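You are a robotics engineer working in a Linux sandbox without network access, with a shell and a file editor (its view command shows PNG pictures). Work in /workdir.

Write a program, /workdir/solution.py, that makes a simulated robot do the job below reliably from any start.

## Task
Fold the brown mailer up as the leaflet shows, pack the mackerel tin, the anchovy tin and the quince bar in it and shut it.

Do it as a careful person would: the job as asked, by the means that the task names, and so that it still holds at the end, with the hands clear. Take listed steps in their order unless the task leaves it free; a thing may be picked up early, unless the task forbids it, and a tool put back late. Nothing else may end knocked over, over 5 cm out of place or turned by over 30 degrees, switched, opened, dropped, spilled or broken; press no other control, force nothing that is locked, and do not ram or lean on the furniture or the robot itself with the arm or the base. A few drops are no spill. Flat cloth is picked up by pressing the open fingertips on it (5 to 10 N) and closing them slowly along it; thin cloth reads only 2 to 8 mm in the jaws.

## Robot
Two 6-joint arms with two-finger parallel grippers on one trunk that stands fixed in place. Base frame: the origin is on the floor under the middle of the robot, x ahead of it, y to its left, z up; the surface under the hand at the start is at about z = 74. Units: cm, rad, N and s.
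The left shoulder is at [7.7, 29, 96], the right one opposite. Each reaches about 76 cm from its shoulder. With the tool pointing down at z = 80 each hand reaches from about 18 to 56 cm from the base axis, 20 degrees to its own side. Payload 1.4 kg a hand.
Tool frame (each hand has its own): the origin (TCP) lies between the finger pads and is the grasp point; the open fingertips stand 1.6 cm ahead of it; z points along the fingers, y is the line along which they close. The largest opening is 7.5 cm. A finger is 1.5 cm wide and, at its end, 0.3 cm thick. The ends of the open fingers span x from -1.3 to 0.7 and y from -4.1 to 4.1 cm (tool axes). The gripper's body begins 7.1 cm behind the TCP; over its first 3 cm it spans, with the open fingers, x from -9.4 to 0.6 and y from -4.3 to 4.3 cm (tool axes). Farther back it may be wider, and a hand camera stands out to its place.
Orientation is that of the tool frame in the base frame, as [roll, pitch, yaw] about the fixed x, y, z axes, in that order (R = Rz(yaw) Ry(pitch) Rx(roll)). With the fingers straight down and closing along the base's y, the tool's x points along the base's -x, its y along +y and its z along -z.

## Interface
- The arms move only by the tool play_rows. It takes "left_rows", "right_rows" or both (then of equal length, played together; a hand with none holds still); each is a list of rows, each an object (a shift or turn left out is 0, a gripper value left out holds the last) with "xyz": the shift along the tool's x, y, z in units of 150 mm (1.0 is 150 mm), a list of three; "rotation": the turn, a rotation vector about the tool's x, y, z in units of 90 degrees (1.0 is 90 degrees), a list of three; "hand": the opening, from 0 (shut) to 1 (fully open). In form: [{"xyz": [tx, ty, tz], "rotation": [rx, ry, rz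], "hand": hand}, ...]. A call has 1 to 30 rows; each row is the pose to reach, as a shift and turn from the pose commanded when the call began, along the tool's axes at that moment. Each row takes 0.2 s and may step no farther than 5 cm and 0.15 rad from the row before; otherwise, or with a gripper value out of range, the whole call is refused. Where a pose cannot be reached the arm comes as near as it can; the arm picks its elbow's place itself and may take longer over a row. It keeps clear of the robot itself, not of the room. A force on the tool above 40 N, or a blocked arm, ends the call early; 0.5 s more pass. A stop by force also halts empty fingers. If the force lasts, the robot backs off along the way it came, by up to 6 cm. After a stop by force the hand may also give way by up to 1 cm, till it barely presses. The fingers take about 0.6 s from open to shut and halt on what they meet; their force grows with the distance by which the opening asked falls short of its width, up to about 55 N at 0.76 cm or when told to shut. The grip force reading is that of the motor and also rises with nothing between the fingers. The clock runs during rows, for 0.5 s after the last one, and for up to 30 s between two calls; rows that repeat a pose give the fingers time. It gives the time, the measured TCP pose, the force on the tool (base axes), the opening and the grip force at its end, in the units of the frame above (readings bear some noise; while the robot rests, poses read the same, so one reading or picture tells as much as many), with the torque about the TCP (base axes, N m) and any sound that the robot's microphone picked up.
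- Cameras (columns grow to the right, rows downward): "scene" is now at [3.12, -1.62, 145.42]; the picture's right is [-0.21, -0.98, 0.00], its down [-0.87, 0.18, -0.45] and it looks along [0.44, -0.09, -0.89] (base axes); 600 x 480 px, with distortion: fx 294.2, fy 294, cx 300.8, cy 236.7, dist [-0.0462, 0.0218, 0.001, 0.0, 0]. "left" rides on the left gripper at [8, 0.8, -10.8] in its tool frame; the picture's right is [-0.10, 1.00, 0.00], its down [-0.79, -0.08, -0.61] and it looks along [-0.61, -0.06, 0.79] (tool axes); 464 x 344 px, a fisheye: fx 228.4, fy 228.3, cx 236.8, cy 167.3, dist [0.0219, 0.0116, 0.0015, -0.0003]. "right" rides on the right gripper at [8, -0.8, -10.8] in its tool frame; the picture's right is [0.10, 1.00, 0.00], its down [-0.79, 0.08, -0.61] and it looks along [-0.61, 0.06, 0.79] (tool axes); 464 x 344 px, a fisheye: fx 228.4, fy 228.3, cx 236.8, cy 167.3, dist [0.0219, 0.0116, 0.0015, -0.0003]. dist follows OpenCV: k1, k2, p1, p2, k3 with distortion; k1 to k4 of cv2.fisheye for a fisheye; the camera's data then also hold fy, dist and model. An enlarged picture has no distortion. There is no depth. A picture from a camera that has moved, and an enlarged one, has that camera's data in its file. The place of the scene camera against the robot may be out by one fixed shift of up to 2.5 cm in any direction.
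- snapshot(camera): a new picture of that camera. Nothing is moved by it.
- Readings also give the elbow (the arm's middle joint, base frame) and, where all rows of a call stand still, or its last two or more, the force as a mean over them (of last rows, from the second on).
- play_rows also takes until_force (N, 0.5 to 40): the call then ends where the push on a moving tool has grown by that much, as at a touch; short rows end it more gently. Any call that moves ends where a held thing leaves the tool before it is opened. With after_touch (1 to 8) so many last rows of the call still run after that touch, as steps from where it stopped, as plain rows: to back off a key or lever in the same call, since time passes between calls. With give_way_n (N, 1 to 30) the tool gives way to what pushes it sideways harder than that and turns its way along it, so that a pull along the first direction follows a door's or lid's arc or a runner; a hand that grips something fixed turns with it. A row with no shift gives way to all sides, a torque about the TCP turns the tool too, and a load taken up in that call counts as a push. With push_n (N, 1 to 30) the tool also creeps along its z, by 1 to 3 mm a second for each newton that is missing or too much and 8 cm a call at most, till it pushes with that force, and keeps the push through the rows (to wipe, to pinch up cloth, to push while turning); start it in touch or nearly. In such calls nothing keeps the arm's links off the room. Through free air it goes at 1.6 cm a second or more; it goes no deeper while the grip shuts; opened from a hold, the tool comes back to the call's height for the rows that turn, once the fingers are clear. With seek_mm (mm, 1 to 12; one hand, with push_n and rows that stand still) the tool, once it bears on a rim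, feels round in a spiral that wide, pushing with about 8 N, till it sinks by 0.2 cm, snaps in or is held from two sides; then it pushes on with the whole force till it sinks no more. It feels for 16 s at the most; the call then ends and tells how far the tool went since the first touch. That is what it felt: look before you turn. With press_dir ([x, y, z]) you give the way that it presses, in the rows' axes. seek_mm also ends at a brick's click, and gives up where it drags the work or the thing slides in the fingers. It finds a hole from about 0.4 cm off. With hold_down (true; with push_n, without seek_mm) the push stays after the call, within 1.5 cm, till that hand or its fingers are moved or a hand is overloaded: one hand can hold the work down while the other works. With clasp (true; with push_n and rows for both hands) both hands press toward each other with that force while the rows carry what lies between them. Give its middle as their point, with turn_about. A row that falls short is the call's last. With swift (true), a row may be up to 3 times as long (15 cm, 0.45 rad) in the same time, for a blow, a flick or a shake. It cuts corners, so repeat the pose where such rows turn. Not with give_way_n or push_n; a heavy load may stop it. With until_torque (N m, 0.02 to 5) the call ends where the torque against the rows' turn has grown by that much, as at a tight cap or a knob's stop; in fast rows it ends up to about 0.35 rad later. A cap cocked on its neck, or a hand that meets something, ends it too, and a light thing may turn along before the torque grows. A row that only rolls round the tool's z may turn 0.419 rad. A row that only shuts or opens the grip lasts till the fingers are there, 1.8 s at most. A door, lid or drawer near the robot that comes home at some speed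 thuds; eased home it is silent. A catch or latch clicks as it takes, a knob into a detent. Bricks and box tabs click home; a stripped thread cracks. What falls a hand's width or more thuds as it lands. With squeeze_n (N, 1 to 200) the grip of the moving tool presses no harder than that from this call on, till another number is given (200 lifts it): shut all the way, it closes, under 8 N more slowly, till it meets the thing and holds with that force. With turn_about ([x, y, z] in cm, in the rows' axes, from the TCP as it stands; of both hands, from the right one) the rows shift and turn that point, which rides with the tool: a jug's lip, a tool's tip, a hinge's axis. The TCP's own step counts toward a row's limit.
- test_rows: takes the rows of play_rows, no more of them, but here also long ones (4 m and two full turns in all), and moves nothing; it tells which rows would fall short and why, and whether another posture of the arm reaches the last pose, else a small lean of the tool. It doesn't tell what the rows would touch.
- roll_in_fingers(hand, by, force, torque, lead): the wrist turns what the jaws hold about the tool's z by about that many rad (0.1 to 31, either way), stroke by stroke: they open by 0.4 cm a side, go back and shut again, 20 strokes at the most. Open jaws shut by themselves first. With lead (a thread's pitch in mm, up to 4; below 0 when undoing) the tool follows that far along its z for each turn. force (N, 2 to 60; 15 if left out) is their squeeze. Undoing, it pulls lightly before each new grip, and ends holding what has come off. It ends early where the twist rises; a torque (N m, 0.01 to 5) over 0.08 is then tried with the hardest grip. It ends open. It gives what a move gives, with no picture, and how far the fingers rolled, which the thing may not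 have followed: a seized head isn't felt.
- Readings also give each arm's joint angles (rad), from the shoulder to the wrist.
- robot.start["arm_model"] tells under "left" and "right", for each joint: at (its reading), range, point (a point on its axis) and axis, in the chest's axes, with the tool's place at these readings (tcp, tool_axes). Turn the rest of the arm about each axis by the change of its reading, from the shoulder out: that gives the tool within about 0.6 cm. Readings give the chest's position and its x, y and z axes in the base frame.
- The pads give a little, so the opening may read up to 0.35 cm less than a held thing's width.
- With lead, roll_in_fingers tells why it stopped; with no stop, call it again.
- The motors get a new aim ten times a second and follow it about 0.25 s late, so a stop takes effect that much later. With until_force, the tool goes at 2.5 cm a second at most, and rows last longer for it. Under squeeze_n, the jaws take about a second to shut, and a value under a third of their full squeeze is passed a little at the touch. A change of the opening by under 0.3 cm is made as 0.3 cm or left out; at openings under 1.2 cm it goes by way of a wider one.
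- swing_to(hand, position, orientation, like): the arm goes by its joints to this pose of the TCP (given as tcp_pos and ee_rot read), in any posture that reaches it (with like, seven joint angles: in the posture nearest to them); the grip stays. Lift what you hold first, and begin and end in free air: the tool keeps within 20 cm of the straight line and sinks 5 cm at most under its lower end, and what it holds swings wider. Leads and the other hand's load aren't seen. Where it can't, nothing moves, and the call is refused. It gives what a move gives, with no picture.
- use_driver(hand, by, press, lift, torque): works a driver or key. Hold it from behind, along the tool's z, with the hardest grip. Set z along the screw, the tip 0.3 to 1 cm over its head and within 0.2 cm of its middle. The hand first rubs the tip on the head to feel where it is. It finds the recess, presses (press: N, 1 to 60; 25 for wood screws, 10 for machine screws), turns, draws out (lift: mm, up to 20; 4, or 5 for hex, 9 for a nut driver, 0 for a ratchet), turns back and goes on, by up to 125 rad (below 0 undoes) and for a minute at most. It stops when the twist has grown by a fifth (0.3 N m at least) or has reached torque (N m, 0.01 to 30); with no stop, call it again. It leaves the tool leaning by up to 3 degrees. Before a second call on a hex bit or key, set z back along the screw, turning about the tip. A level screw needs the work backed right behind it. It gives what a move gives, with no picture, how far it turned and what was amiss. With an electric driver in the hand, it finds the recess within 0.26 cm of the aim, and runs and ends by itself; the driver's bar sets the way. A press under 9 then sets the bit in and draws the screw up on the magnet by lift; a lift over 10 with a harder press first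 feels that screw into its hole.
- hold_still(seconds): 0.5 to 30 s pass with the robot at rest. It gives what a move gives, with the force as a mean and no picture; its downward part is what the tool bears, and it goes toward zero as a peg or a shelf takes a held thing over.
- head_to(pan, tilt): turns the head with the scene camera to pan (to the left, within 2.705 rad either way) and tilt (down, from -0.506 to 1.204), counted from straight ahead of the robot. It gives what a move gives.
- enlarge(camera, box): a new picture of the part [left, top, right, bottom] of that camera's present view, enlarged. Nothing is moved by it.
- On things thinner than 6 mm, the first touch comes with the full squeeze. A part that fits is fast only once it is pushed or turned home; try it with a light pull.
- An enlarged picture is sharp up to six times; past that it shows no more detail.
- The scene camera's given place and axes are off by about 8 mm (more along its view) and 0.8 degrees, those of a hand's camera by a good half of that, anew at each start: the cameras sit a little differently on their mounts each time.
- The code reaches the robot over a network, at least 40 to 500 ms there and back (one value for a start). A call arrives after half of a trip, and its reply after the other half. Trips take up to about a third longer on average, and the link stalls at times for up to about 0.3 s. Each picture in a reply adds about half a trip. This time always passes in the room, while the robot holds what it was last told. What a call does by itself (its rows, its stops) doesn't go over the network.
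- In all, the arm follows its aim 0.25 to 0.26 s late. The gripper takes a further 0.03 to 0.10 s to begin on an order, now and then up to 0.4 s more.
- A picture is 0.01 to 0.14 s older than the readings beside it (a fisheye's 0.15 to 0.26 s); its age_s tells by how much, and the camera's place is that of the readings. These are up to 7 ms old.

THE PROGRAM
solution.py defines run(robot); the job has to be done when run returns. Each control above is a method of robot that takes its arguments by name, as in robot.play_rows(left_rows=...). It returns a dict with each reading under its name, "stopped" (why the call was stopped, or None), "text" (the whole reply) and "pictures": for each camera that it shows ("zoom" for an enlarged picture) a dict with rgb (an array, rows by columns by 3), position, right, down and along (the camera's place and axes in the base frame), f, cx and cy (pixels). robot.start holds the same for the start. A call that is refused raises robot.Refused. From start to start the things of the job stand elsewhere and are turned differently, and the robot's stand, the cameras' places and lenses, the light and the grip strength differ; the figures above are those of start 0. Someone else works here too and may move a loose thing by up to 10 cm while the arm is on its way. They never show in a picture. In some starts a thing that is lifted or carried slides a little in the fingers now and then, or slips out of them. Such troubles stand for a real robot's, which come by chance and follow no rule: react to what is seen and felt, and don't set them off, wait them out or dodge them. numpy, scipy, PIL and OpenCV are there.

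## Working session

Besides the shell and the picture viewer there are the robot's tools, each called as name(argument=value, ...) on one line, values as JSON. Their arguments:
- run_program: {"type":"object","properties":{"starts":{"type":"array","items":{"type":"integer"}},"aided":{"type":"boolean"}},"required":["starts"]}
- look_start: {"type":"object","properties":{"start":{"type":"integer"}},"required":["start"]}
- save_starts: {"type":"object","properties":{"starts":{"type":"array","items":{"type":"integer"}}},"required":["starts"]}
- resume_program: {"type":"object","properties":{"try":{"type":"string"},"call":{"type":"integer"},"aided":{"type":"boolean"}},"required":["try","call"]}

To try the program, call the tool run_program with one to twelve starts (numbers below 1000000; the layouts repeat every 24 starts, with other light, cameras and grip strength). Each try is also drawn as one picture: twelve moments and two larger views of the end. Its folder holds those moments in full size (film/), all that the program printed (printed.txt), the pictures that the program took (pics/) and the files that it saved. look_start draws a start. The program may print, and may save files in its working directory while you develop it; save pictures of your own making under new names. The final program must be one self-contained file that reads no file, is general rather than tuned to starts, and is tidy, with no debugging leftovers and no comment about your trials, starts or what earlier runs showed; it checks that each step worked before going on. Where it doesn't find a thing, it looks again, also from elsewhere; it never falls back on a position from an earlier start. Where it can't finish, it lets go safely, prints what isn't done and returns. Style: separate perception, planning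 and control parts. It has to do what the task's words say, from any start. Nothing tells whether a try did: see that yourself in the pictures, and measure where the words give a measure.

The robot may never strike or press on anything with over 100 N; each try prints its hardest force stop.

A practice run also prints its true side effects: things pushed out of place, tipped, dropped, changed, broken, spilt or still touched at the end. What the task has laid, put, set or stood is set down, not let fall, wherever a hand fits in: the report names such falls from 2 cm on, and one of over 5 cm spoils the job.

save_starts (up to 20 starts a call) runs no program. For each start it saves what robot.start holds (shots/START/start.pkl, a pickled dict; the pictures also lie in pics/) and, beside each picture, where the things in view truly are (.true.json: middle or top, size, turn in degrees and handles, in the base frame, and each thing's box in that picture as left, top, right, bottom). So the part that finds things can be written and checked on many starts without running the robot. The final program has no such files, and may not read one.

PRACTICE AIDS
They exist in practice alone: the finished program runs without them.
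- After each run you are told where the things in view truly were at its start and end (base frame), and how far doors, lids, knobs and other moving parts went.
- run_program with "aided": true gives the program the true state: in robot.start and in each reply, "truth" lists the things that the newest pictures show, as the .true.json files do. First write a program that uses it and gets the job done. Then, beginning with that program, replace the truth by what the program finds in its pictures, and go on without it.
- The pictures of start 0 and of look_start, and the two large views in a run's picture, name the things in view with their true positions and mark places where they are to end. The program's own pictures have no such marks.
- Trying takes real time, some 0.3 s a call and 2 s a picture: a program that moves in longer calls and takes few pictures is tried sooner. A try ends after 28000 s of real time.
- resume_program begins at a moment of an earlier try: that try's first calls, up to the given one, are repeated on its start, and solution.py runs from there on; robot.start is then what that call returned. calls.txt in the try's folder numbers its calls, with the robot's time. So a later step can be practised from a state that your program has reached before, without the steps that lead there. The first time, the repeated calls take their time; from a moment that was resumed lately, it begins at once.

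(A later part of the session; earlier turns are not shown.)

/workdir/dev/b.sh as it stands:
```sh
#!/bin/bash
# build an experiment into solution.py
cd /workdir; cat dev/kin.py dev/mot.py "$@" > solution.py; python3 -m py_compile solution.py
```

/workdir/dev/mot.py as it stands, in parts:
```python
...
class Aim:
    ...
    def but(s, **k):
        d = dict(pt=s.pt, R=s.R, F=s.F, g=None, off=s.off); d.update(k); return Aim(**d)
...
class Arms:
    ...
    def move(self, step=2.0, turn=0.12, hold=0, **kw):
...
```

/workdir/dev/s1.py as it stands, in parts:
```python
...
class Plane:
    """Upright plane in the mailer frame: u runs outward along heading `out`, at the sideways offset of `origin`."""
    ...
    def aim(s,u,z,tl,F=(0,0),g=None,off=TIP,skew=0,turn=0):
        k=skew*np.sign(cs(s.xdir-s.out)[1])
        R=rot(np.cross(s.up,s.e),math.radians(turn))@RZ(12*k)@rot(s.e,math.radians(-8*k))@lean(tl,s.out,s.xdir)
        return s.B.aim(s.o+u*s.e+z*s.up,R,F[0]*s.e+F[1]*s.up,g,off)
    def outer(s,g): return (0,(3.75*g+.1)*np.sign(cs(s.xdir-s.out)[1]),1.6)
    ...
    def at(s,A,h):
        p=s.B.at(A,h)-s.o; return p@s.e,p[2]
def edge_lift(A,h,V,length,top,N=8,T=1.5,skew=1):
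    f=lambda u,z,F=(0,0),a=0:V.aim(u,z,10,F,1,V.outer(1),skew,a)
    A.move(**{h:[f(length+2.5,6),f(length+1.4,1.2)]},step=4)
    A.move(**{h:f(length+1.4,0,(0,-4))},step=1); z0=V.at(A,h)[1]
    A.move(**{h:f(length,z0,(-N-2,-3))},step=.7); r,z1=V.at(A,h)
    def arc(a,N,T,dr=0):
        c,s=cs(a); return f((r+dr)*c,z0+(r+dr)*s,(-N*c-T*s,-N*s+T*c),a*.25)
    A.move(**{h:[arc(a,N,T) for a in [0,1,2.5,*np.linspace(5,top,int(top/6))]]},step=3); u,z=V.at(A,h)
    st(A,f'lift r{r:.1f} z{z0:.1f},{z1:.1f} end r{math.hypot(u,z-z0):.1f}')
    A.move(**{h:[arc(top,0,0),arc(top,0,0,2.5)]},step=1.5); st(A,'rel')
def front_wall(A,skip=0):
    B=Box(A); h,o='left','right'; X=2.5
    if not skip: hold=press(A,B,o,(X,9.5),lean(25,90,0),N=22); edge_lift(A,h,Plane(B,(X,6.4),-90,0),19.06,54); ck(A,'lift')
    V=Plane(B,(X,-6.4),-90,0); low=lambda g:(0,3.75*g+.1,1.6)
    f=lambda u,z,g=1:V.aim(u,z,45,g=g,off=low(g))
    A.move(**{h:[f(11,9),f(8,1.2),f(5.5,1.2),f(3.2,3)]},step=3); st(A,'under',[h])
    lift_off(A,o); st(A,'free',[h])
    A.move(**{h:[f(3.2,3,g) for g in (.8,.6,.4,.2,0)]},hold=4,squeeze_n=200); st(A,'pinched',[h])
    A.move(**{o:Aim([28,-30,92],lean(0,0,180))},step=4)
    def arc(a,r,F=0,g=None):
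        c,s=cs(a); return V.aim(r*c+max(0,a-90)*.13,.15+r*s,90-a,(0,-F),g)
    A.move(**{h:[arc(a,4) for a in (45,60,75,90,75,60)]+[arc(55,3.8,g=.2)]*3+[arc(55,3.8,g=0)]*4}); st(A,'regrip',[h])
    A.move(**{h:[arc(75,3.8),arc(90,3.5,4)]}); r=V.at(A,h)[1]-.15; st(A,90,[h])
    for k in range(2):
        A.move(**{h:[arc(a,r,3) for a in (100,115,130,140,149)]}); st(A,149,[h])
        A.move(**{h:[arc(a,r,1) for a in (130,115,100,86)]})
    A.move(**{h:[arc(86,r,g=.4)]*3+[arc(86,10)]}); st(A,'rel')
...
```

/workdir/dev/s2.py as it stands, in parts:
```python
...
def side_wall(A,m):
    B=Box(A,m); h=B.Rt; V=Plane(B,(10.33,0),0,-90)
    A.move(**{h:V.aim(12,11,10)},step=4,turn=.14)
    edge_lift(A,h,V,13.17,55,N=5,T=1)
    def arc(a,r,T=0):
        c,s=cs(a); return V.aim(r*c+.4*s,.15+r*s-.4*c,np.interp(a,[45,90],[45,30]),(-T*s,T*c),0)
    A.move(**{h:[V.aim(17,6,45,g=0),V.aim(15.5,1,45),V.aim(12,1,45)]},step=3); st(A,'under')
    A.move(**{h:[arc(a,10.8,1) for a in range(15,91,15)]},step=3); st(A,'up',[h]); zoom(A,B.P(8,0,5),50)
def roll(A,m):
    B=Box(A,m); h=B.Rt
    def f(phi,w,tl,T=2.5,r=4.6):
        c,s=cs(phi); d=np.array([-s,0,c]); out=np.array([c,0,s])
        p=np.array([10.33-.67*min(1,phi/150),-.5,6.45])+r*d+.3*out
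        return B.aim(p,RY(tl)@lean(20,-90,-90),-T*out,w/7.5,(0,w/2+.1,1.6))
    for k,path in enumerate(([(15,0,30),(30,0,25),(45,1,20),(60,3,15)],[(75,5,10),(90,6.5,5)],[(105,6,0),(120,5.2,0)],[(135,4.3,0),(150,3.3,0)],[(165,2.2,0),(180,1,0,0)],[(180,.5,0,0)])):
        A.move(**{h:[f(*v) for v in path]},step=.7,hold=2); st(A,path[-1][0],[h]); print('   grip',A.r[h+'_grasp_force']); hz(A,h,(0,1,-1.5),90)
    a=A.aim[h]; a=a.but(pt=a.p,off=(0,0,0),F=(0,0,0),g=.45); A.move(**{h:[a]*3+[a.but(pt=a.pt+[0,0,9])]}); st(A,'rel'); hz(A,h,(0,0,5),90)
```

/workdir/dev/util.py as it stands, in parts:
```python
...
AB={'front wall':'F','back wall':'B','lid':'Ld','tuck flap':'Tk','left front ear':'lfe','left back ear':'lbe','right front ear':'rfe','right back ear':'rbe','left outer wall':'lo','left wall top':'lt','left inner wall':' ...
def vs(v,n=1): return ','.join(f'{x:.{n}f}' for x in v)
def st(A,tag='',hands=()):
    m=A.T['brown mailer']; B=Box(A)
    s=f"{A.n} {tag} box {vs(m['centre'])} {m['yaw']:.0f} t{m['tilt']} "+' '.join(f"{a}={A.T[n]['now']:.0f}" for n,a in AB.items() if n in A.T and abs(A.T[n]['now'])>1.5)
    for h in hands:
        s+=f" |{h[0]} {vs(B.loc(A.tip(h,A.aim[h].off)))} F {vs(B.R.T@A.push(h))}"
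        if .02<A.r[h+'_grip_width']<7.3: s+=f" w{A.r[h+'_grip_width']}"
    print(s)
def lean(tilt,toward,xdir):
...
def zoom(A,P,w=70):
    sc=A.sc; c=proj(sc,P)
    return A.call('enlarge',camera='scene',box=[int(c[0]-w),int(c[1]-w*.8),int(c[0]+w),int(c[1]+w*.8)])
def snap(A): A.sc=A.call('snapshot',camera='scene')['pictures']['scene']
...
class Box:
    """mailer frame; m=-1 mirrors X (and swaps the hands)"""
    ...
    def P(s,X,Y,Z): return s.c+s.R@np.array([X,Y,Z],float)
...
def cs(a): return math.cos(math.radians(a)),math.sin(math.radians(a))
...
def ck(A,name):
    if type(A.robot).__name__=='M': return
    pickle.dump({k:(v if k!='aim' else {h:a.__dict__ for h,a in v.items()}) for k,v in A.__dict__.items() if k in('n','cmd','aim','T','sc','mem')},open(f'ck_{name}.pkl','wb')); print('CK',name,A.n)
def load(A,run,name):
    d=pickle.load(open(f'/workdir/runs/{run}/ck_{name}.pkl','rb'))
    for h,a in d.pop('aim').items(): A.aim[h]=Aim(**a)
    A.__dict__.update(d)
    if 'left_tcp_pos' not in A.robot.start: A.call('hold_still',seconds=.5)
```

resume_program(try="047_start23", call=83, aided=true)

```text
start 23: the program ran to its end; ended at 295 s after 86 calls; force stops 0; side effects: prize box is still touched; picture: runs/048_start23/film.png
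truly, at the start (base frame, cm): brown mailer middle [43.9, 2.1, 74.1], turned 170.0 degrees; mackerel tin middle [63.2, 33.2, 75.0], turned 96.0 degrees; brown mailer inside top [43.8, 1.7, 74.3], turned 170.0 degrees; anchovy tin middle [47.4, 36.6, 74.9], turned -20.0 degrees; quince bar middle [51.7, -30.6, 74.9], turned 93.0 degrees; brown mailer right back ear middle [29.5, -4.8, 74.1], turned to 0.0 degrees (shut 90.0, open 0.0); brown mailer right lid wing middle [29.1, -14.6, 74.1], turned to 0.0 degrees (shut 90.0, open 0.0); brown mailer right front ear middle [32.9, 13.7, 74.1], turned to -0.0 degrees (shut 90.0, open 0.0); brown mailer back wall middle [42.2, -7.3, 74.1], turned to -0.0 degrees (shut 90.0, open 0.0); brown mailer lid middle [40.5, -16.5, 74.1], turned to 0.0 degrees (shut 90.0, open 0.0); brown mailer right outer wall middle [30.6, 4.5, 74.1], turned to -0.0 degrees (shut 90.0, open 0.0); brown mailer right wall top middle [27.2, 5.2, 74.1], turned to 0.0 degrees (shut 90.0, open 0.0); brown mailer right inner wall middle [23.8, 5.8, 74.1], turned to 0.0 degrees (shut 90.0, open 0.0); brown mailer front wall middle [45.6, 11.5, 74.1], turned to 0.0 degrees (shut 90.0, open 0.0); brown mailer tuck flap middle [38.8, -25.4, 74.1], turned to -0.0 degrees (shut 90.0, open 0.0); brown mailer left lid wing middle [51.8, -18.7, 74.1], turned to 0.0 degrees (shut 90.0, open 0.0)
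truly, at the end (base frame, cm): brown mailer middle [40.3, 0.3, 74.1], turned -91.0 degrees; mackerel tin middle [63.2, 33.2, 75.0], turned 96.0 degrees; brown mailer inside top [40.7, 0.3, 74.3], turned -91.0 degrees; anchovy tin middle [47.4, 36.6, 74.9], turned -20.0 degrees; quince bar middle [51.7, -30.6, 74.9], turned 93.0 degrees; brown mailer right inner wall middle [40.0, -20.1, 74.2], turned to 0.2 degrees (shut 90.0, open 0.0); brown mailer front wall middle [32.5, 0.4, 76.9], turned to 63.1 degrees (shut 90.0, open 0.0); brown mailer right wall top middle [40.1, -16.7, 74.2], turned to -0.0 degrees (shut 90.0, open 0.0); brown mailer left outer wall middle [40.5, 13.8, 74.2], turned to 0.3 degrees (shut 90.0, open 0.0); brown mailer left front ear middle [32.7, 13.3, 76.8], turned to -1.0 degrees (shut 90.0, open 0.0); brown mailer right outer wall middle [40.1, -13.2, 74.2], turned to 0.0 degrees (shut 90.0, open 0.0); brown mailer right front ear middle [34.9, -10.3, 78.1], turned to 76.4 degrees (shut 90.0, open 0.0); brown mailer back wall middle [48.3, 0.2, 76.9], turned to 59.3 degrees (shut 90.0, open 0.0); brown mailer right back ear middle [45.7, -10.6, 78.2], turned to 74.0 degrees (shut 90.0, open 0.0); brown mailer left wall top middle [40.6, 17.3, 74.2], turned to 0.6 degrees (shut 90.0, open 0.0); brown mailer left back ear middle [48.5, 13.0, 76.7], turned to -1.0 degrees (shut 90.0, open 0.0)
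truly, parts that move: brown mailer right back ear turns from 90 (shut) to 0 (open) degrees: 0 at the start, -4.3 to 145.7 on the way, 74 at the end; brown mailer right lid wing turns from 90 (shut) to 0 (open) degrees: 0 at the start, 0 to 0.1 on the way, 0.1 at the end; brown mailer right front ear turns from 90 (shut) to 0 (open) degrees: -0 at the start, -7.1 to 148.9 on the way, 76.4 at the end; brown mailer back wall turns from 90 (shut) to 0 (open) degrees: -0 at the start, -0 to 137.2 on the way, 59.3 at the end; brown mailer lid turns from 90 (shut) to 0 (open) degrees: 0 at the start, -21 to 10.3 on the way, -6.6 at the end; brown mailer right outer wall turns from 90 (shut) to 0 (open) degrees: -0 at the start, -0 to 7.6 on the way, 0 at the end; brown mailer right wall top turns from 90 (shut) to 0 (open) degrees: 0 at the start, -0.1 to 11.1 on the way, -0 at the end; brown mailer right inner wall turns from 90 (shut) to 0 (open) degrees: 0 at the start, -0.1 to 11 on the way, 0.2 at the end
1 10 5 -0.0,0.0,12.9 1/12.9/0,-0,-0 2/12.9/2,-0,-0 6/13.0/3,3,3 10/12.9/4,5,5 14/12.9/5,8,8
-1 10 5 0.1,0.0,12.8 1/12.9/1,-0,0 2/12.9/2,0,0 5/12.9/3,2,2 9/12.9/4,5,5 13/12.8/5,8,7
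1 5 5 0.0,0.0,12.9 0/12.9/0,-0,0 2/12.9/1,-0,0 6/12.9/3,2,2 9/12.9/4,5,4 13/12.9/6,8,7
-1 5 5 0.1,0.0,12.8 1/12.9/1,-0,0 2/12.9/1,-0,0 5/12.9/3,2,2 9/12.9/4,5,4 14/12.9/5,8,7
0 5 5 -0.1,-0.0,12.7 1/12.7/1,-0,0 2/12.8/1,-0,0 5/12.8/3,2,2 10/12.8/4,5,5 13/12.8/5,8,7
1 14 5 0.0,0.1,12.8 1/12.9/0,-0,0 2/12.9/2,0,0 6/12.9/3,3,2 10/12.9/4,6,5 14/12.8/6,7,7
1 10 3 -0.0,0.0,12.9 1/13.0/0,-0,-0 2/13.0/2,0,0 6/13.0/4,2,2 10/13.0/5,4,4 14/12.9/8,6,5
1 10 8 0.0,0.1,12.7 2/12.7/1,0,0 2/12.7/1,0,0 6/12.7/3,4,3 10/12.7/3,7,7 14/12.6/2,11,11
-1 10 8 0.1,0.1,12.6 1/12.7/0,-0,0 1/12.7/1,-0,0 5/12.6/2,2,2 9/12.6/2,6,6 13/12.5/1,11,11
```

```bash
cd /workdir; for r in 018_start4 024_start4; do sed -n '/^def run/,$p' runs/$r/solution.py; cat runs/$r/printed.txt | cut -c1-150 | head -14; done
```

```text
def run(robot):
    A=Arms(robot); park(A)
    RL=lean(35,90,100)
    A.swing('left',Aim([39,4,80],RL))
    A.move(left=Aim([39,4,76],RL,g=0),squeeze_n=10)
    A.move(left=Aim([39,4,74.5],RL,[0,0,-5]),step=0.7)
    A.move(left=Aim(A.tip('left'),RL,[0,0,-20]),step=0.7); hold=A.aim['left']
    B=Box(A)
    A.move(right=B.aim((27,0,8),lean(15,0,-90),g=0),step=4)
    A.call('snapshot',camera='scene')
    for tl,N in ((0,5),(5,5),(10,5),(15,5),(20,5),(-5,5),(5,3),(5,8),(5,5)):
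        R=lean(tl,0,-90)
        f=lambda X,Z,F=(0,0,0):B.aim((X,0,Z),R,F)
        A.move(right=[f(25,3),f(24.8,1),f(24.8,0,(0,0,-2))],step=1.5); z0=B.loc(A.tip('right'))[2]
        A.move(right=f(23.8,z0,(-N,0,-2)),step=.7); x0,_,z1=B.loc(A.tip('right'))
        A.move(right=[f(x0-Z*Z/26,z0+Z,(-N,0,1)) for Z in (.2,.8,1.5,2.2,3)],step=3); st(A,(tl,N,vs([z0,z1,x0])),['right'])
        A.move(right=f(26,3),step=3)
    A.move(right=[f(26,8),B.aim((8,-14,8),RX(5)@lean(25,0,0))],step=4)
    for tl,N in ((0,6),(8,6),(4,10),(4,6)):
        R=RX(tl)@lean(25,0,0)
        f=lambda Y,Z,F=(0,0,0):B.aim((7,Y,Z),R,F)
        A.move(right=[f(-14.5,3),f(-14,1),f(-14,0,(0,0,-2))],step=1.5); z0=B.loc(A.tip('right'))[2]
        A.move(right=f(-13,z0,(0,N,-2)),step=.7); _,x0,z1=B.loc(A.tip('right'))
        A.move(right=[f(x0+Z*Z/12,z0+Z,(0,N,2)) for Z in (.2,.8,1.5,2.2)],step=3); st(A,(tl,N,vs([z0,z1,x0])),['right'])
        A.move(right=f(-14.5,3),step=3); st(A,'off',[])
        if A.T['front wall']['now']>1.5: break
12 (0, 5, '-0.0,0.0,23.2') box 40.5,1.9,74.1 -90 t0 ro=5 rt=6 ri=6 |r 22.9,-0.1,2.6 F -4.6,0.0,2.7
16 (5, 5, '0.0,0.1,23.2') box 40.5,1.9,74.1 -90 t0 ro=6 rt=6 ri=6 |r 22.8,-0.0,2.8 F -4.6,0.4,1.4
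20 (10, 5, '0.1,0.2,23.2') box 40.5,1.9,74.1 -90 t0 ro=6 rt=5 ri=5 |r 22.9,-0.2,2.8 F -4.4,0.0,1.2
24 (15, 5, '0.2,0.3,23.2') box 40.5,1.9,74.1 -90 t0 ro=6 rt=6 ri=6 |r 22.8,0.1,3.0 F -4.5,-0.3,0.9
28 (20, 5, '0.3,0.4,23.2') box 40.5,2.0,74.1 -90 t0  |r 20.9,-0.4,3.5 F 0.2,0.4,2.4
32 (-5, 5, '0.1,-0.0,23.2') box 40.5,2.0,74.1 -90 t0 ro=6 rt=6 ri=6 |r 23.0,0.1,2.7 F -4.5,-0.2,2.9
36 (5, 3, '0.2,0.1,23.3') box 40.5,2.0,74.1 -90 t0 ro=7 rt=5 ri=4 |r 23.0,-0.2,2.8 F -2.6,0.2,2.2
40 (5, 8, '0.1,0.1,23.1') box 40.5,2.0,74.1 -90 t0 ro=2 rt=12 ri=11 |r 22.6,-0.0,3.0 F -7.1,0.0,0.9
44 (5, 5, '0.0,0.1,23.2') box 40.5,2.0,74.1 -90 t0 ro=6 rt=6 ri=6 |r 22.9,0.0,2.8 F -4.4,-0.2,1.5
49 (0, 6, '0.2,0.4,-12.7') box 41.0,2.2,74.1 -87 t0  |r 5.2,-9.0,4.1 F 0.6,0.5,1.1
50 off box 41.0,2.2,74.1 -87 t0 
53 (8, 6, '0.2,0.3,-12.2') box 41.2,2.3,74.1 -87 t0  |r 5.2,-8.6,4.4 F 1.6,-1.0,3.4
54 off box 41.2,2.3,74.1 -87 t0 
57 (4, 10, '0.2,2.8,-6.6') box 41.2,2.3,74.1 -87 t0  |r 5.6,0.8,6.0 F 1.0,-1.6,3.4
def run(robot):
    import os; print(os.getcwd(),os.path.exists('/workdir/NOTES.md'))
    A=Arms(robot); A.sc=A.call('snapshot',camera='scene')['pictures']['scene']; B=Box(A)
    f=lambda X,Z,F=(0,0,0),tl=35,**k:B.aim((X,-9,Z),lean(tl,0,-90),F,**k)
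    A.swing('right',f(18,8)); A.move(right=f(18,4,g=0),squeeze_n=10)
    def arc(a,r=4.5,T=1):
        c,s=math.cos(math.radians(a)),math.sin(math.radians(a))
        return f(10+r*c+.4*s,.3+r*s-.3*c,(-T*s,0,T*c),tl=np.interp(a,[40,90,150],[50,35,20]))
    for top in (70,90,110,130,150,170):
        r=np.interp(top,[100,170],[4.5,5])
        A.move(right=[arc(a,r) for a in range(30,top+1,20)],step=1.5,hold=2); st(A,top,['right'])
        A.move(right=[arc(a,r,0) for a in range(top,29,-20)],step=1.5); st(A,'rel',[])
    A.call('hold_still',seconds=25); st(A,'25s',[]); zoom(A,B.P(12,-9,3),45)
/workdir/runs/024_start4 True
4 70 box 40.6,1.9,74.1 -90 t0 rfe=90 |r 10.4,-8.8,6.6 F 0.4,0.2,-5.9
5 rel box 40.6,1.9,74.1 -90 t0 rfe=64
6 90 box 40.6,1.9,74.1 -90 t0 rfe=91 |r 10.1,-9.1,5.1 F -0.1,-0.5,-1.2
7 rel box 40.6,1.9,74.1 -90 t0 rfe=50
8 110 box 40.6,1.9,74.1 -90 t0 rfe=107 |r 8.9,-9.2,4.6 F -0.6,-0.3,-0.2
9 rel box 40.6,1.9,74.1 -90 t0 rfe=56
10 130 box 40.6,1.9,74.1 -90 t0 rfe=128 |r 7.4,-9.1,4.1 F -0.8,-0.4,-0.8
11 rel box 40.6,1.9,74.1 -90 t0 rfe=66
12 150 box 40.6,1.9,74.1 -90 t0 rfe=147 |r 6.1,-9.0,3.2 F -1.1,-0.3,-2.7
13 rel box 40.6,1.9,74.1 -90 t0 rfe=78
14 170 box 40.6,1.9,74.1 -90 t0 rfe=168 |r 5.3,-8.9,1.6 F -0.8,-0.3,-2.9
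15 rel box 40.6,1.9,74.1 -90 t0 rfe=90
16 25s box 40.6,1.9,74.1 -90 t0 rfe=90
```

```bash
cd /workdir; python3 - <<'E'
s=open('/workdir/dev/s2.py').read()
a=s.index("    edge_lift(A,h,V,13.17"); b=s.index("def roll")
s=s[:a]+'''    A.move(**{h:V.aim(20,11,10)},step=4,turn=.14); snap(A)
    edge_lift(A,h,Plane(B,(16.7,0),0,-90),6.8,68,N=9,T=2)
    bend=A.T[('right' if m>0 else 'left')+' wall top']['now']+A.T[('right' if m>0 else 'left')+' inner wall']['now']
    def arc(a,T=0,r=4.4):
        c,s=cs(a); c2,s2=cs(a+bend); return V.aim(6.3*c+r*c2+.4*s2,.15+6.3*s+r*s2-.4*c2,np.interp(a+bend,[45,130],[45,25]),(-T*s2,T*c2),0)
    A.move(**{h:[V.aim(15,9,30,g=0),V.aim(16,5,45),V.aim(15,1,45),V.aim(11.5,1,45)]},step=3); st(A,'under')
    A.move(**{h:[arc(a,1) for a in range(0,91,15)]},step=3); st(A,'up',[h]); zoom(A,B.P(8,0,5),50)
'''+s[b:]
s=s.replace("[(15,0,30),(30,0,25),(45,1,20),(60,3,15)]","[(45,1,20),(60,3,15)]")
open('/workdir/dev/s2.py','w').write(s)
s=open('/workdir/dev/s1.py').read()
s=s.replace("[0,1,2.5,*np.linspace(5,top,int(top/6))]","[0,20/length,48/length,*np.linspace(95/length,top,8)]")
open('/workdir/dev/s1.py','w').write(s)
E
cat > dev/e1.py <<'E'
def run(robot):
    A=Arms(robot); load(A,'047_start23','ears')
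    side_wall(A,1); ck(A,'side'); roll(A,1); ck(A,'roll')
E
dev/b.sh dev/util.py dev/s1.py dev/s2.py dev/e1.py
```

```text
(no output)
```

resume_program(try="047_start23", call=83, aided=true)

```text
start 23: the program ran to its end; ended at 220 s after 25 calls; force stops 0; side effects: prize box is still touched; picture: runs/049_start23/film.png
truly, at the start (base frame, cm): brown mailer middle [43.9, 2.1, 74.1], turned 170.0 degrees; mackerel tin middle [63.2, 33.2, 75.0], turned 96.0 degrees; brown mailer inside top [43.8, 1.7, 74.3], turned 170.0 degrees; anchovy tin middle [47.4, 36.6, 74.9], turned -20.0 degrees; quince bar middle [51.7, -30.6, 74.9], turned 93.0 degrees; brown mailer right back ear middle [29.5, -4.8, 74.1], turned to 0.0 degrees (shut 90.0, open 0.0); brown mailer right lid wing middle [29.1, -14.6, 74.1], turned to 0.0 degrees (shut 90.0, open 0.0); brown mailer right front ear middle [32.9, 13.7, 74.1], turned to -0.0 degrees (shut 90.0, open 0.0); brown mailer back wall middle [42.2, -7.3, 74.1], turned to -0.0 degrees (shut 90.0, open 0.0); brown mailer lid middle [40.5, -16.5, 74.1], turned to 0.0 degrees (shut 90.0, open 0.0); brown mailer right outer wall middle [30.6, 4.5, 74.1], turned to -0.0 degrees (shut 90.0, open 0.0); brown mailer right wall top middle [27.2, 5.2, 74.1], turned to 0.0 degrees (shut 90.0, open 0.0); brown mailer right inner wall middle [23.8, 5.8, 74.1], turned to 0.0 degrees (shut 90.0, open 0.0); brown mailer front wall middle [45.6, 11.5, 74.1], turned to 0.0 degrees (shut 90.0, open 0.0); brown mailer tuck flap middle [38.8, -25.4, 74.1], turned to -0.0 degrees (shut 90.0, open 0.0); brown mailer left lid wing middle [51.8, -18.7, 74.1], turned to 0.0 degrees (shut 90.0, open 0.0)
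truly, at the end (base frame, cm): brown mailer middle [40.4, 0.9, 74.1], turned -91.0 degrees; mackerel tin middle [63.2, 33.2, 75.0], turned 96.0 degrees; brown mailer inside top [40.8, 0.9, 74.3], turned -91.0 degrees; anchovy tin middle [47.4, 36.6, 74.9], turned -20.0 degrees; quince bar middle [51.7, -30.6, 74.9], turned 93.0 degrees; brown mailer front wall middle [32.7, 1.0, 77.0], turned to 64.1 degrees (shut 90.0, open 0.0); brown mailer right front ear middle [35.1, -9.7, 78.1], turned to 76.5 degrees (shut 90.0, open 0.0); brown mailer left outer wall middle [40.6, 14.4, 74.2], turned to 0.0 degrees (shut 90.0, open 0.0); brown mailer left front ear middle [32.8, 13.8, 76.8], turned to -1.0 degrees (shut 90.0, open 0.0); brown mailer right back ear middle [45.9, -9.9, 78.2], turned to 74.0 degrees (shut 90.0, open 0.0); brown mailer back wall middle [48.5, 0.8, 76.9], turned to 59.4 degrees (shut 90.0, open 0.0); brown mailer right outer wall middle [40.3, -12.6, 74.2], turned to 0.0 degrees (shut 90.0, open 0.0); brown mailer left wall top middle [40.6, 17.9, 74.2], turned to 0.6 degrees (shut 90.0, open 0.0); brown mailer left back ear middle [48.6, 13.7, 76.7], turned to -1.0 degrees (shut 90.0, open 0.0); brown mailer right wall top middle [40.3, -16.1, 74.2], turned to -0.1 degrees (shut 90.0, open 0.0); brown mailer right lid wing middle [53.8, -10.8, 84.7], turned to 0.1 degrees (shut 90.0, open 0.0)
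truly, parts that move: brown mailer right back ear turns from 90 (shut) to 0 (open) degrees: 0 at the start, 0 to 74.1 on the way, 74 at the end; brown mailer right lid wing turns from 90 (shut) to 0 (open) degrees: 0 at the start, 0 to 0.1 on the way, 0.1 at the end; brown mailer right front ear turns from 90 (shut) to 0 (open) degrees: -0 at the start, -0 to 88.8 on the way, 76.5 at the end; brown mailer back wall turns from 90 (shut) to 0 (open) degrees: -0 at the start, -0 to 59.4 on the way, 59.4 at the end; brown mailer lid turns from 90 (shut) to 0 (open) degrees: 0 at the start, 0 to 0 on the way, 0 at the end; brown mailer right outer wall turns from 90 (shut) to 0 (open) degrees: -0 at the start, -0 to 0.1 on the way, 0 at the end; brown mailer right wall top turns from 90 (shut) to 0 (open) degrees: 0 at the start, -0.1 to 15.1 on the way, -0.1 at the end; brown mailer right inner wall turns from 90 (shut) to 0 (open) degrees: 0 at the start, -0.1 to 20.3 on the way, 3.9 at the end
90 lift r5.7 z0.0,0.0 end r5.9 box 40.4,0.9,74.1 -91 t0 F=63 B=59 Ld=-7 rfe=76 rbe=74 rt=15 ri=20
91 rel box 40.4,0.9,74.1 -91 t0 F=63 B=59 Ld=-7 rfe=76 rbe=74 ri=4
92 under box 40.4,0.9,74.1 -91 t0 F=63 B=59 Ld=-7 rfe=76 rbe=74 ri=4
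93 up box 40.4,0.9,74.1 -91 t0 F=63 B=59 Ld=-7 rfe=76 rbe=74 ri=4 |r 10.9,-0.4,10.5 F 0.6,-0.1,0.2
CK side 94
95 60 box 40.4,0.9,74.1 -91 t0 F=63 B=59 Ld=-7 rfe=76 rbe=74 ri=4 |r 6.2,-1.1,8.7 F -0.3,0.1,-1.4 w2.99
   grip 0.1
97 90 box 40.4,0.9,74.1 -91 t0 F=63 B=59 Ld=-7 rfe=76 rbe=74 ri=4 |r 6.0,-1.2,6.2 F -0.2,0.2,-1.6 w6.5
   grip 0.0
99 120 box 40.4,0.9,74.1 -91 t0 F=63 B=59 Ld=-7 rfe=76 rbe=74 ri=4 |r 6.9,-1.1,4.0 F -0.3,0.6,-2.8 w5.2
   grip 0.1
101 150 box 40.4,0.9,74.1 -91 t0 F=63 B=59 Ld=-7 rfe=76 rbe=74 ri=4 |r 8.5,-1.2,2.4 F 0.1,0.7,-2.5 w3.3
   grip 0.1
103 180 box 40.4,0.9,74.1 -91 t0 F=64 B=59 Ld=-7 rfe=86 rbe=74 ri=4 |r 9.4,-0.6,1.9 F -0.4,0.2,-0.6 w1.01
   grip 0.1
105 180 box 40.4,0.9,74.1 -91 t0 F=64 B=59 Ld=-7 rfe=89 rbe=74 ri=4 |r 9.6,-0.6,1.9 F -0.3,0.0,-0.4 w0.44
   grip 0.0
107 rel box 40.4,0.9,74.1 -91 t0 F=64 B=59 Ld=-7 rfe=76 rbe=74 ri=4
CK roll 108
```

```bash
cd /workdir; python3 - <<'E'
s=open('/workdir/dev/s1.py').read()
a=s.index("def edge_lift"); b=s.index("def front_wall")
s=s[:a]+'''def edge_lift(A,h,V,length,top,N=8,T=1.5,skew=1,dbg=0):
    f=lambda u,z,F=(0,0),a=0:V.aim(u,z,10,F,1,V.outer(1),skew,a)
    o='left' if h=='right' else 'right'; held=A.aim[o]; brace=lambda n:held.but(F=V.B.R@(n*V.e-22*V.up))
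    A.move(**{h:[f(length+2.5,6),f(length+1.4,1.2)]},step=4)
    A.move(**{h:f(length+1.4,0,(0,-4)),o:brace(0)},step=1); z0=V.at(A,h)[1]
    A.move(**{h:f(length,z0,(-N-1,-3)),o:brace(.5*N)},step=.7); r,z1=V.at(A,h); u0=r-length
    def arc(a,N,T,dr=0):
        c,s=cs(a); return f(u0+(length+dr)*c,z0+(length+dr)*s,(-N*c-T*s,-N*s+T*c),a*.25)
    As=[0,20/length,48/length,*np.linspace(95/length,top,8)]
    for part in ([As[:4]]+[[a] for a in As[4:]] if dbg else [As]):
        A.move(**{h:[arc(a,N,T) for a in part]},step=3); u,z=V.at(A,h)
        st(A,f'lift u0 {u0:.1f} z{z0:.1f},{z1:.1f} end r{math.hypot(u-u0,z-z0):.1f} a{math.degrees(math.atan2(z-z0,u-u0)):.0f}/{part[-1]:.0f}',[h])
    A.move(**{h:[arc(top,0,0),arc(top,0,0,2.5)],o:brace(0)},step=1.5); st(A,'rel')
'''+s[b:]
open('/workdir/dev/s1.py','w').write(s)
s=open('/workdir/dev/util.py').read()
a=s.index("def st("); b=s.index("    for h in hands:")
s=s[:a]+'''LAST={}
def st(A,tag='',hands=()):
    m=A.T['brown mailer']; B=Box(A); s=f"{A.n} {tag} "; now=np.array([*m['centre'],m['yaw']/4,m['tilt']/4])
    if abs(now-LAST.get('box',0)).max()>.29: LAST['box']=now; s+=f"box {vs(m['centre'])} {m['yaw']:.0f} t{m['tilt']} "
    for n,a in AB.items():
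        if n in A.T and abs(A.T[n]['now']-LAST.get(n,0))>1.5: LAST[n]=A.T[n]['now']; s+=f"{a}={LAST[n]:.0f} "
'''+s[b:]
open('/workdir/dev/util.py','w').write(s)
E
sed -i 's/6.8,68,N=9,T=2)/6.6,75,N=8,T=2,dbg=1)/; s/Plane(B,(16.7,0)/Plane(B,(16.9,0)/' dev/s2.py; sed -i "s/ print('   grip',A.r\[h+'_grasp_force'\]);//" dev/s2.py
dev/b.sh dev/util.py dev/s1.py dev/s2.py dev/e1.py
```

```text
(no output)
```

resume_program(try="047_start23", call=83, aided=true)

```text
start 23: the program ran to its end; ended at 225 s after 32 calls; force stops 0; side effects: prize box is still touched; prize box right inner is still touched; picture: runs/050_start23/film.png
truly, at the start (base frame, cm): brown mailer middle [43.9, 2.1, 74.1], turned 170.0 degrees; mackerel tin middle [63.2, 33.2, 75.0], turned 96.0 degrees; brown mailer inside top [43.8, 1.7, 74.3], turned 170.0 degrees; anchovy tin middle [47.4, 36.6, 74.9], turned -20.0 degrees; quince bar middle [51.7, -30.6, 74.9], turned 93.0 degrees; brown mailer right back ear middle [29.5, -4.8, 74.1], turned to 0.0 degrees (shut 90.0, open 0.0); brown mailer right lid wing middle [29.1, -14.6, 74.1], turned to 0.0 degrees (shut 90.0, open 0.0); brown mailer right front ear middle [32.9, 13.7, 74.1], turned to -0.0 degrees (shut 90.0, open 0.0); brown mailer back wall middle [42.2, -7.3, 74.1], turned to -0.0 degrees (shut 90.0, open 0.0); brown mailer lid middle [40.5, -16.5, 74.1], turned to 0.0 degrees (shut 90.0, open 0.0); brown mailer right outer wall middle [30.6, 4.5, 74.1], turned to -0.0 degrees (shut 90.0, open 0.0); brown mailer right wall top middle [27.2, 5.2, 74.1], turned to 0.0 degrees (shut 90.0, open 0.0); brown mailer right inner wall middle [23.8, 5.8, 74.1], turned to 0.0 degrees (shut 90.0,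 open 0.0); brown mailer front wall middle [45.6, 11.5, 74.1], turned to 0.0 degrees (shut 90.0, open 0.0); brown mailer tuck flap middle [38.8, -25.4, 74.1], turned to -0.0 degrees (shut 90.0, open 0.0); brown mailer left lid wing middle [51.8, -18.7, 74.1], turned to 0.0 degrees (shut 90.0, open 0.0)
truly, at the end (base frame, cm): brown mailer middle [40.3, 0.1, 74.1], turned -91.0 degrees; mackerel tin middle [63.2, 33.2, 75.0], turned 96.0 degrees; brown mailer inside top [40.7, 0.1, 74.3], turned -91.0 degrees; anchovy tin middle [47.4, 36.6, 74.9], turned -20.0 degrees; quince bar middle [51.7, -30.6, 74.9], turned 93.0 degrees; brown mailer right inner wall middle [40.1, -8.7, 83.1], turned to 46.8 degrees (shut 90.0, open 0.0); brown mailer right wall top middle [40.1, -11.0, 80.7], turned to 10.1 degrees (shut 90.0, open 0.0); brown mailer front wall middle [32.4, 0.3, 76.9], turned to 60.7 degrees (shut 90.0, open 0.0); brown mailer right front ear middle [34.7, -10.0, 78.2], turned to 85.4 degrees (shut 90.0, open 0.0); brown mailer right outer wall middle [40.1, -10.6, 77.3], turned to 82.2 degrees (shut 90.0, open 0.0); brown mailer left outer wall middle [40.5, 13.6, 74.2], turned to 0.4 degrees (shut 90.0, open 0.0); brown mailer left front ear middle [32.6, 13.1, 76.8], turned to -1.0 degrees (shut 90.0, open 0.0); brown mailer right back ear middle [45.8, -10.2, 78.2], turned to 84.9 degrees (shut 90.0, open 0.0); brown mailer back wall middle [48.4, 0.0, 76.8], turned to 57.0 degrees (shut 90.0, open 0.0); brown mailer left wall top middle [40.6, 17.1, 74.2], turned to 0.6 degrees (shut 90.0, open 0.0); brown mailer left back ear middle [48.6, 12.9, 76.7], turned to -1.0 degrees (shut 90.0, open 0.0)
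truly, parts that move: brown mailer right back ear turns from 90 (shut) to 0 (open) degrees: 0 at the start, 0 to 140.6 on the way, 84.9 at the end; brown mailer right lid wing turns from 90 (shut) to 0 (open) degrees: 0 at the start, 0 to 0 on the way, 0 at the end; brown mailer right front ear turns from 90 (shut) to 0 (open) degrees: -0 at the start, -0 to 138.9 on the way, 85.4 at the end; brown mailer back wall turns from 90 (shut) to 0 (open) degrees: -0 at the start, -0 to 63 on the way, 57 at the end; brown mailer lid turns from 90 (shut) to 0 (open) degrees: 0 at the start, 0 to 0 on the way, 0 at the end; brown mailer right outer wall turns from 90 (shut) to 0 (open) degrees: -0 at the start, -0 to 107.7 on the way, 82.2 at the end; brown mailer right wall top turns from 90 (shut) to 0 (open) degrees: 0 at the start, -0.1 to 22.5 on the way, 10.1 at the end; brown mailer right inner wall turns from 90 (shut) to 0 (open) degrees: 0 at the start, -0.1 to 77.1 on the way, 46.8 at the end
90 lift u0 -0.3 z0.0,0.0 end r6.7 a10/14 box 40.3,0.1,74.1 -91 t0 F=63 B=59 Ld=-7 rfe=76 rbe=74 ro=2 rt=2 ri=2  |r 23.2,-0.5,1.1 F -8.9,-0.1,3.1
91 lift u0 -0.3 z0.0,0.0 end r6.7 a17/23 rt=6 ri=6  |r 23.0,-0.5,2.0 F -8.9,-0.1,2.2
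92 lift u0 -0.3 z0.0,0.0 end r6.7 a24/32 ro=-0 rt=12 ri=12  |r 22.7,-0.6,2.7 F -8.3,-0.4,2.1
93 lift u0 -0.3 z0.0,0.0 end r6.7 a31/40 rt=16 ri=16  |r 22.3,-0.6,3.4 F -8.3,-0.1,0.8
94 lift u0 -0.3 z0.0,0.0 end r6.7 a36/49 ri=21  |r 21.9,-0.6,4.0 F -8.1,-0.4,0.6
95 lift u0 -0.3 z0.0,0.0 end r6.6 a42/58 ri=28  |r 21.5,-0.6,4.5 F -7.7,-0.4,-0.5
96 lift u0 -0.3 z0.0,0.0 end r6.6 a46/66 ri=32  |r 21.2,-0.5,4.7 F -7.7,-0.5,-1.2
97 lift u0 -0.3 z0.0,0.0 end r6.6 a51/75 ri=39  |r 20.7,-0.6,5.1 F -7.8,0.0,-3.9
98 rel rt=2 ri=15 
99 under 
100 up rfe=84 rbe=84 ro=80 rt=12 ri=29  |r 9.4,-0.1,10.3 F -0.2,-0.5,0.2
CK side 101
102 60 rfe=101 rbe=101 ro=95 rt=15 ri=39  |r 5.8,-0.4,9.6 F -1.1,0.6,-4.5 w2.99
104 90 rfe=111 rbe=108 ro=99 rt=9 ri=61  |r 4.8,-0.3,7.9 F -0.9,1.6,-8.3 w6.5
106 120 rfe=108 rbe=106 rt=7 ri=72  |r 5.0,-0.3,7.3 F -2.0,4.9,-17.4 w5.2
108 150 B=61 rfe=110 rbe=109 rt=5 ri=77  |r 5.9,0.0,7.0 F -2.5,7.6,-24.0 w3.48
110 180 B=63 rfe=122 rbe=118 ro=102 rt=13 ri=62  |r 7.5,0.6,7.1 F -4.1,9.3,-27.2 w1.12
112 180 rbe=121 rt=18 ri=57  |r 7.8,0.6,7.0 F -3.8,9.1,-26.8 w0.62
114 rel F=61 B=57 rfe=85 rbe=85 ro=82 rt=10 ri=47 
CK roll 115
```

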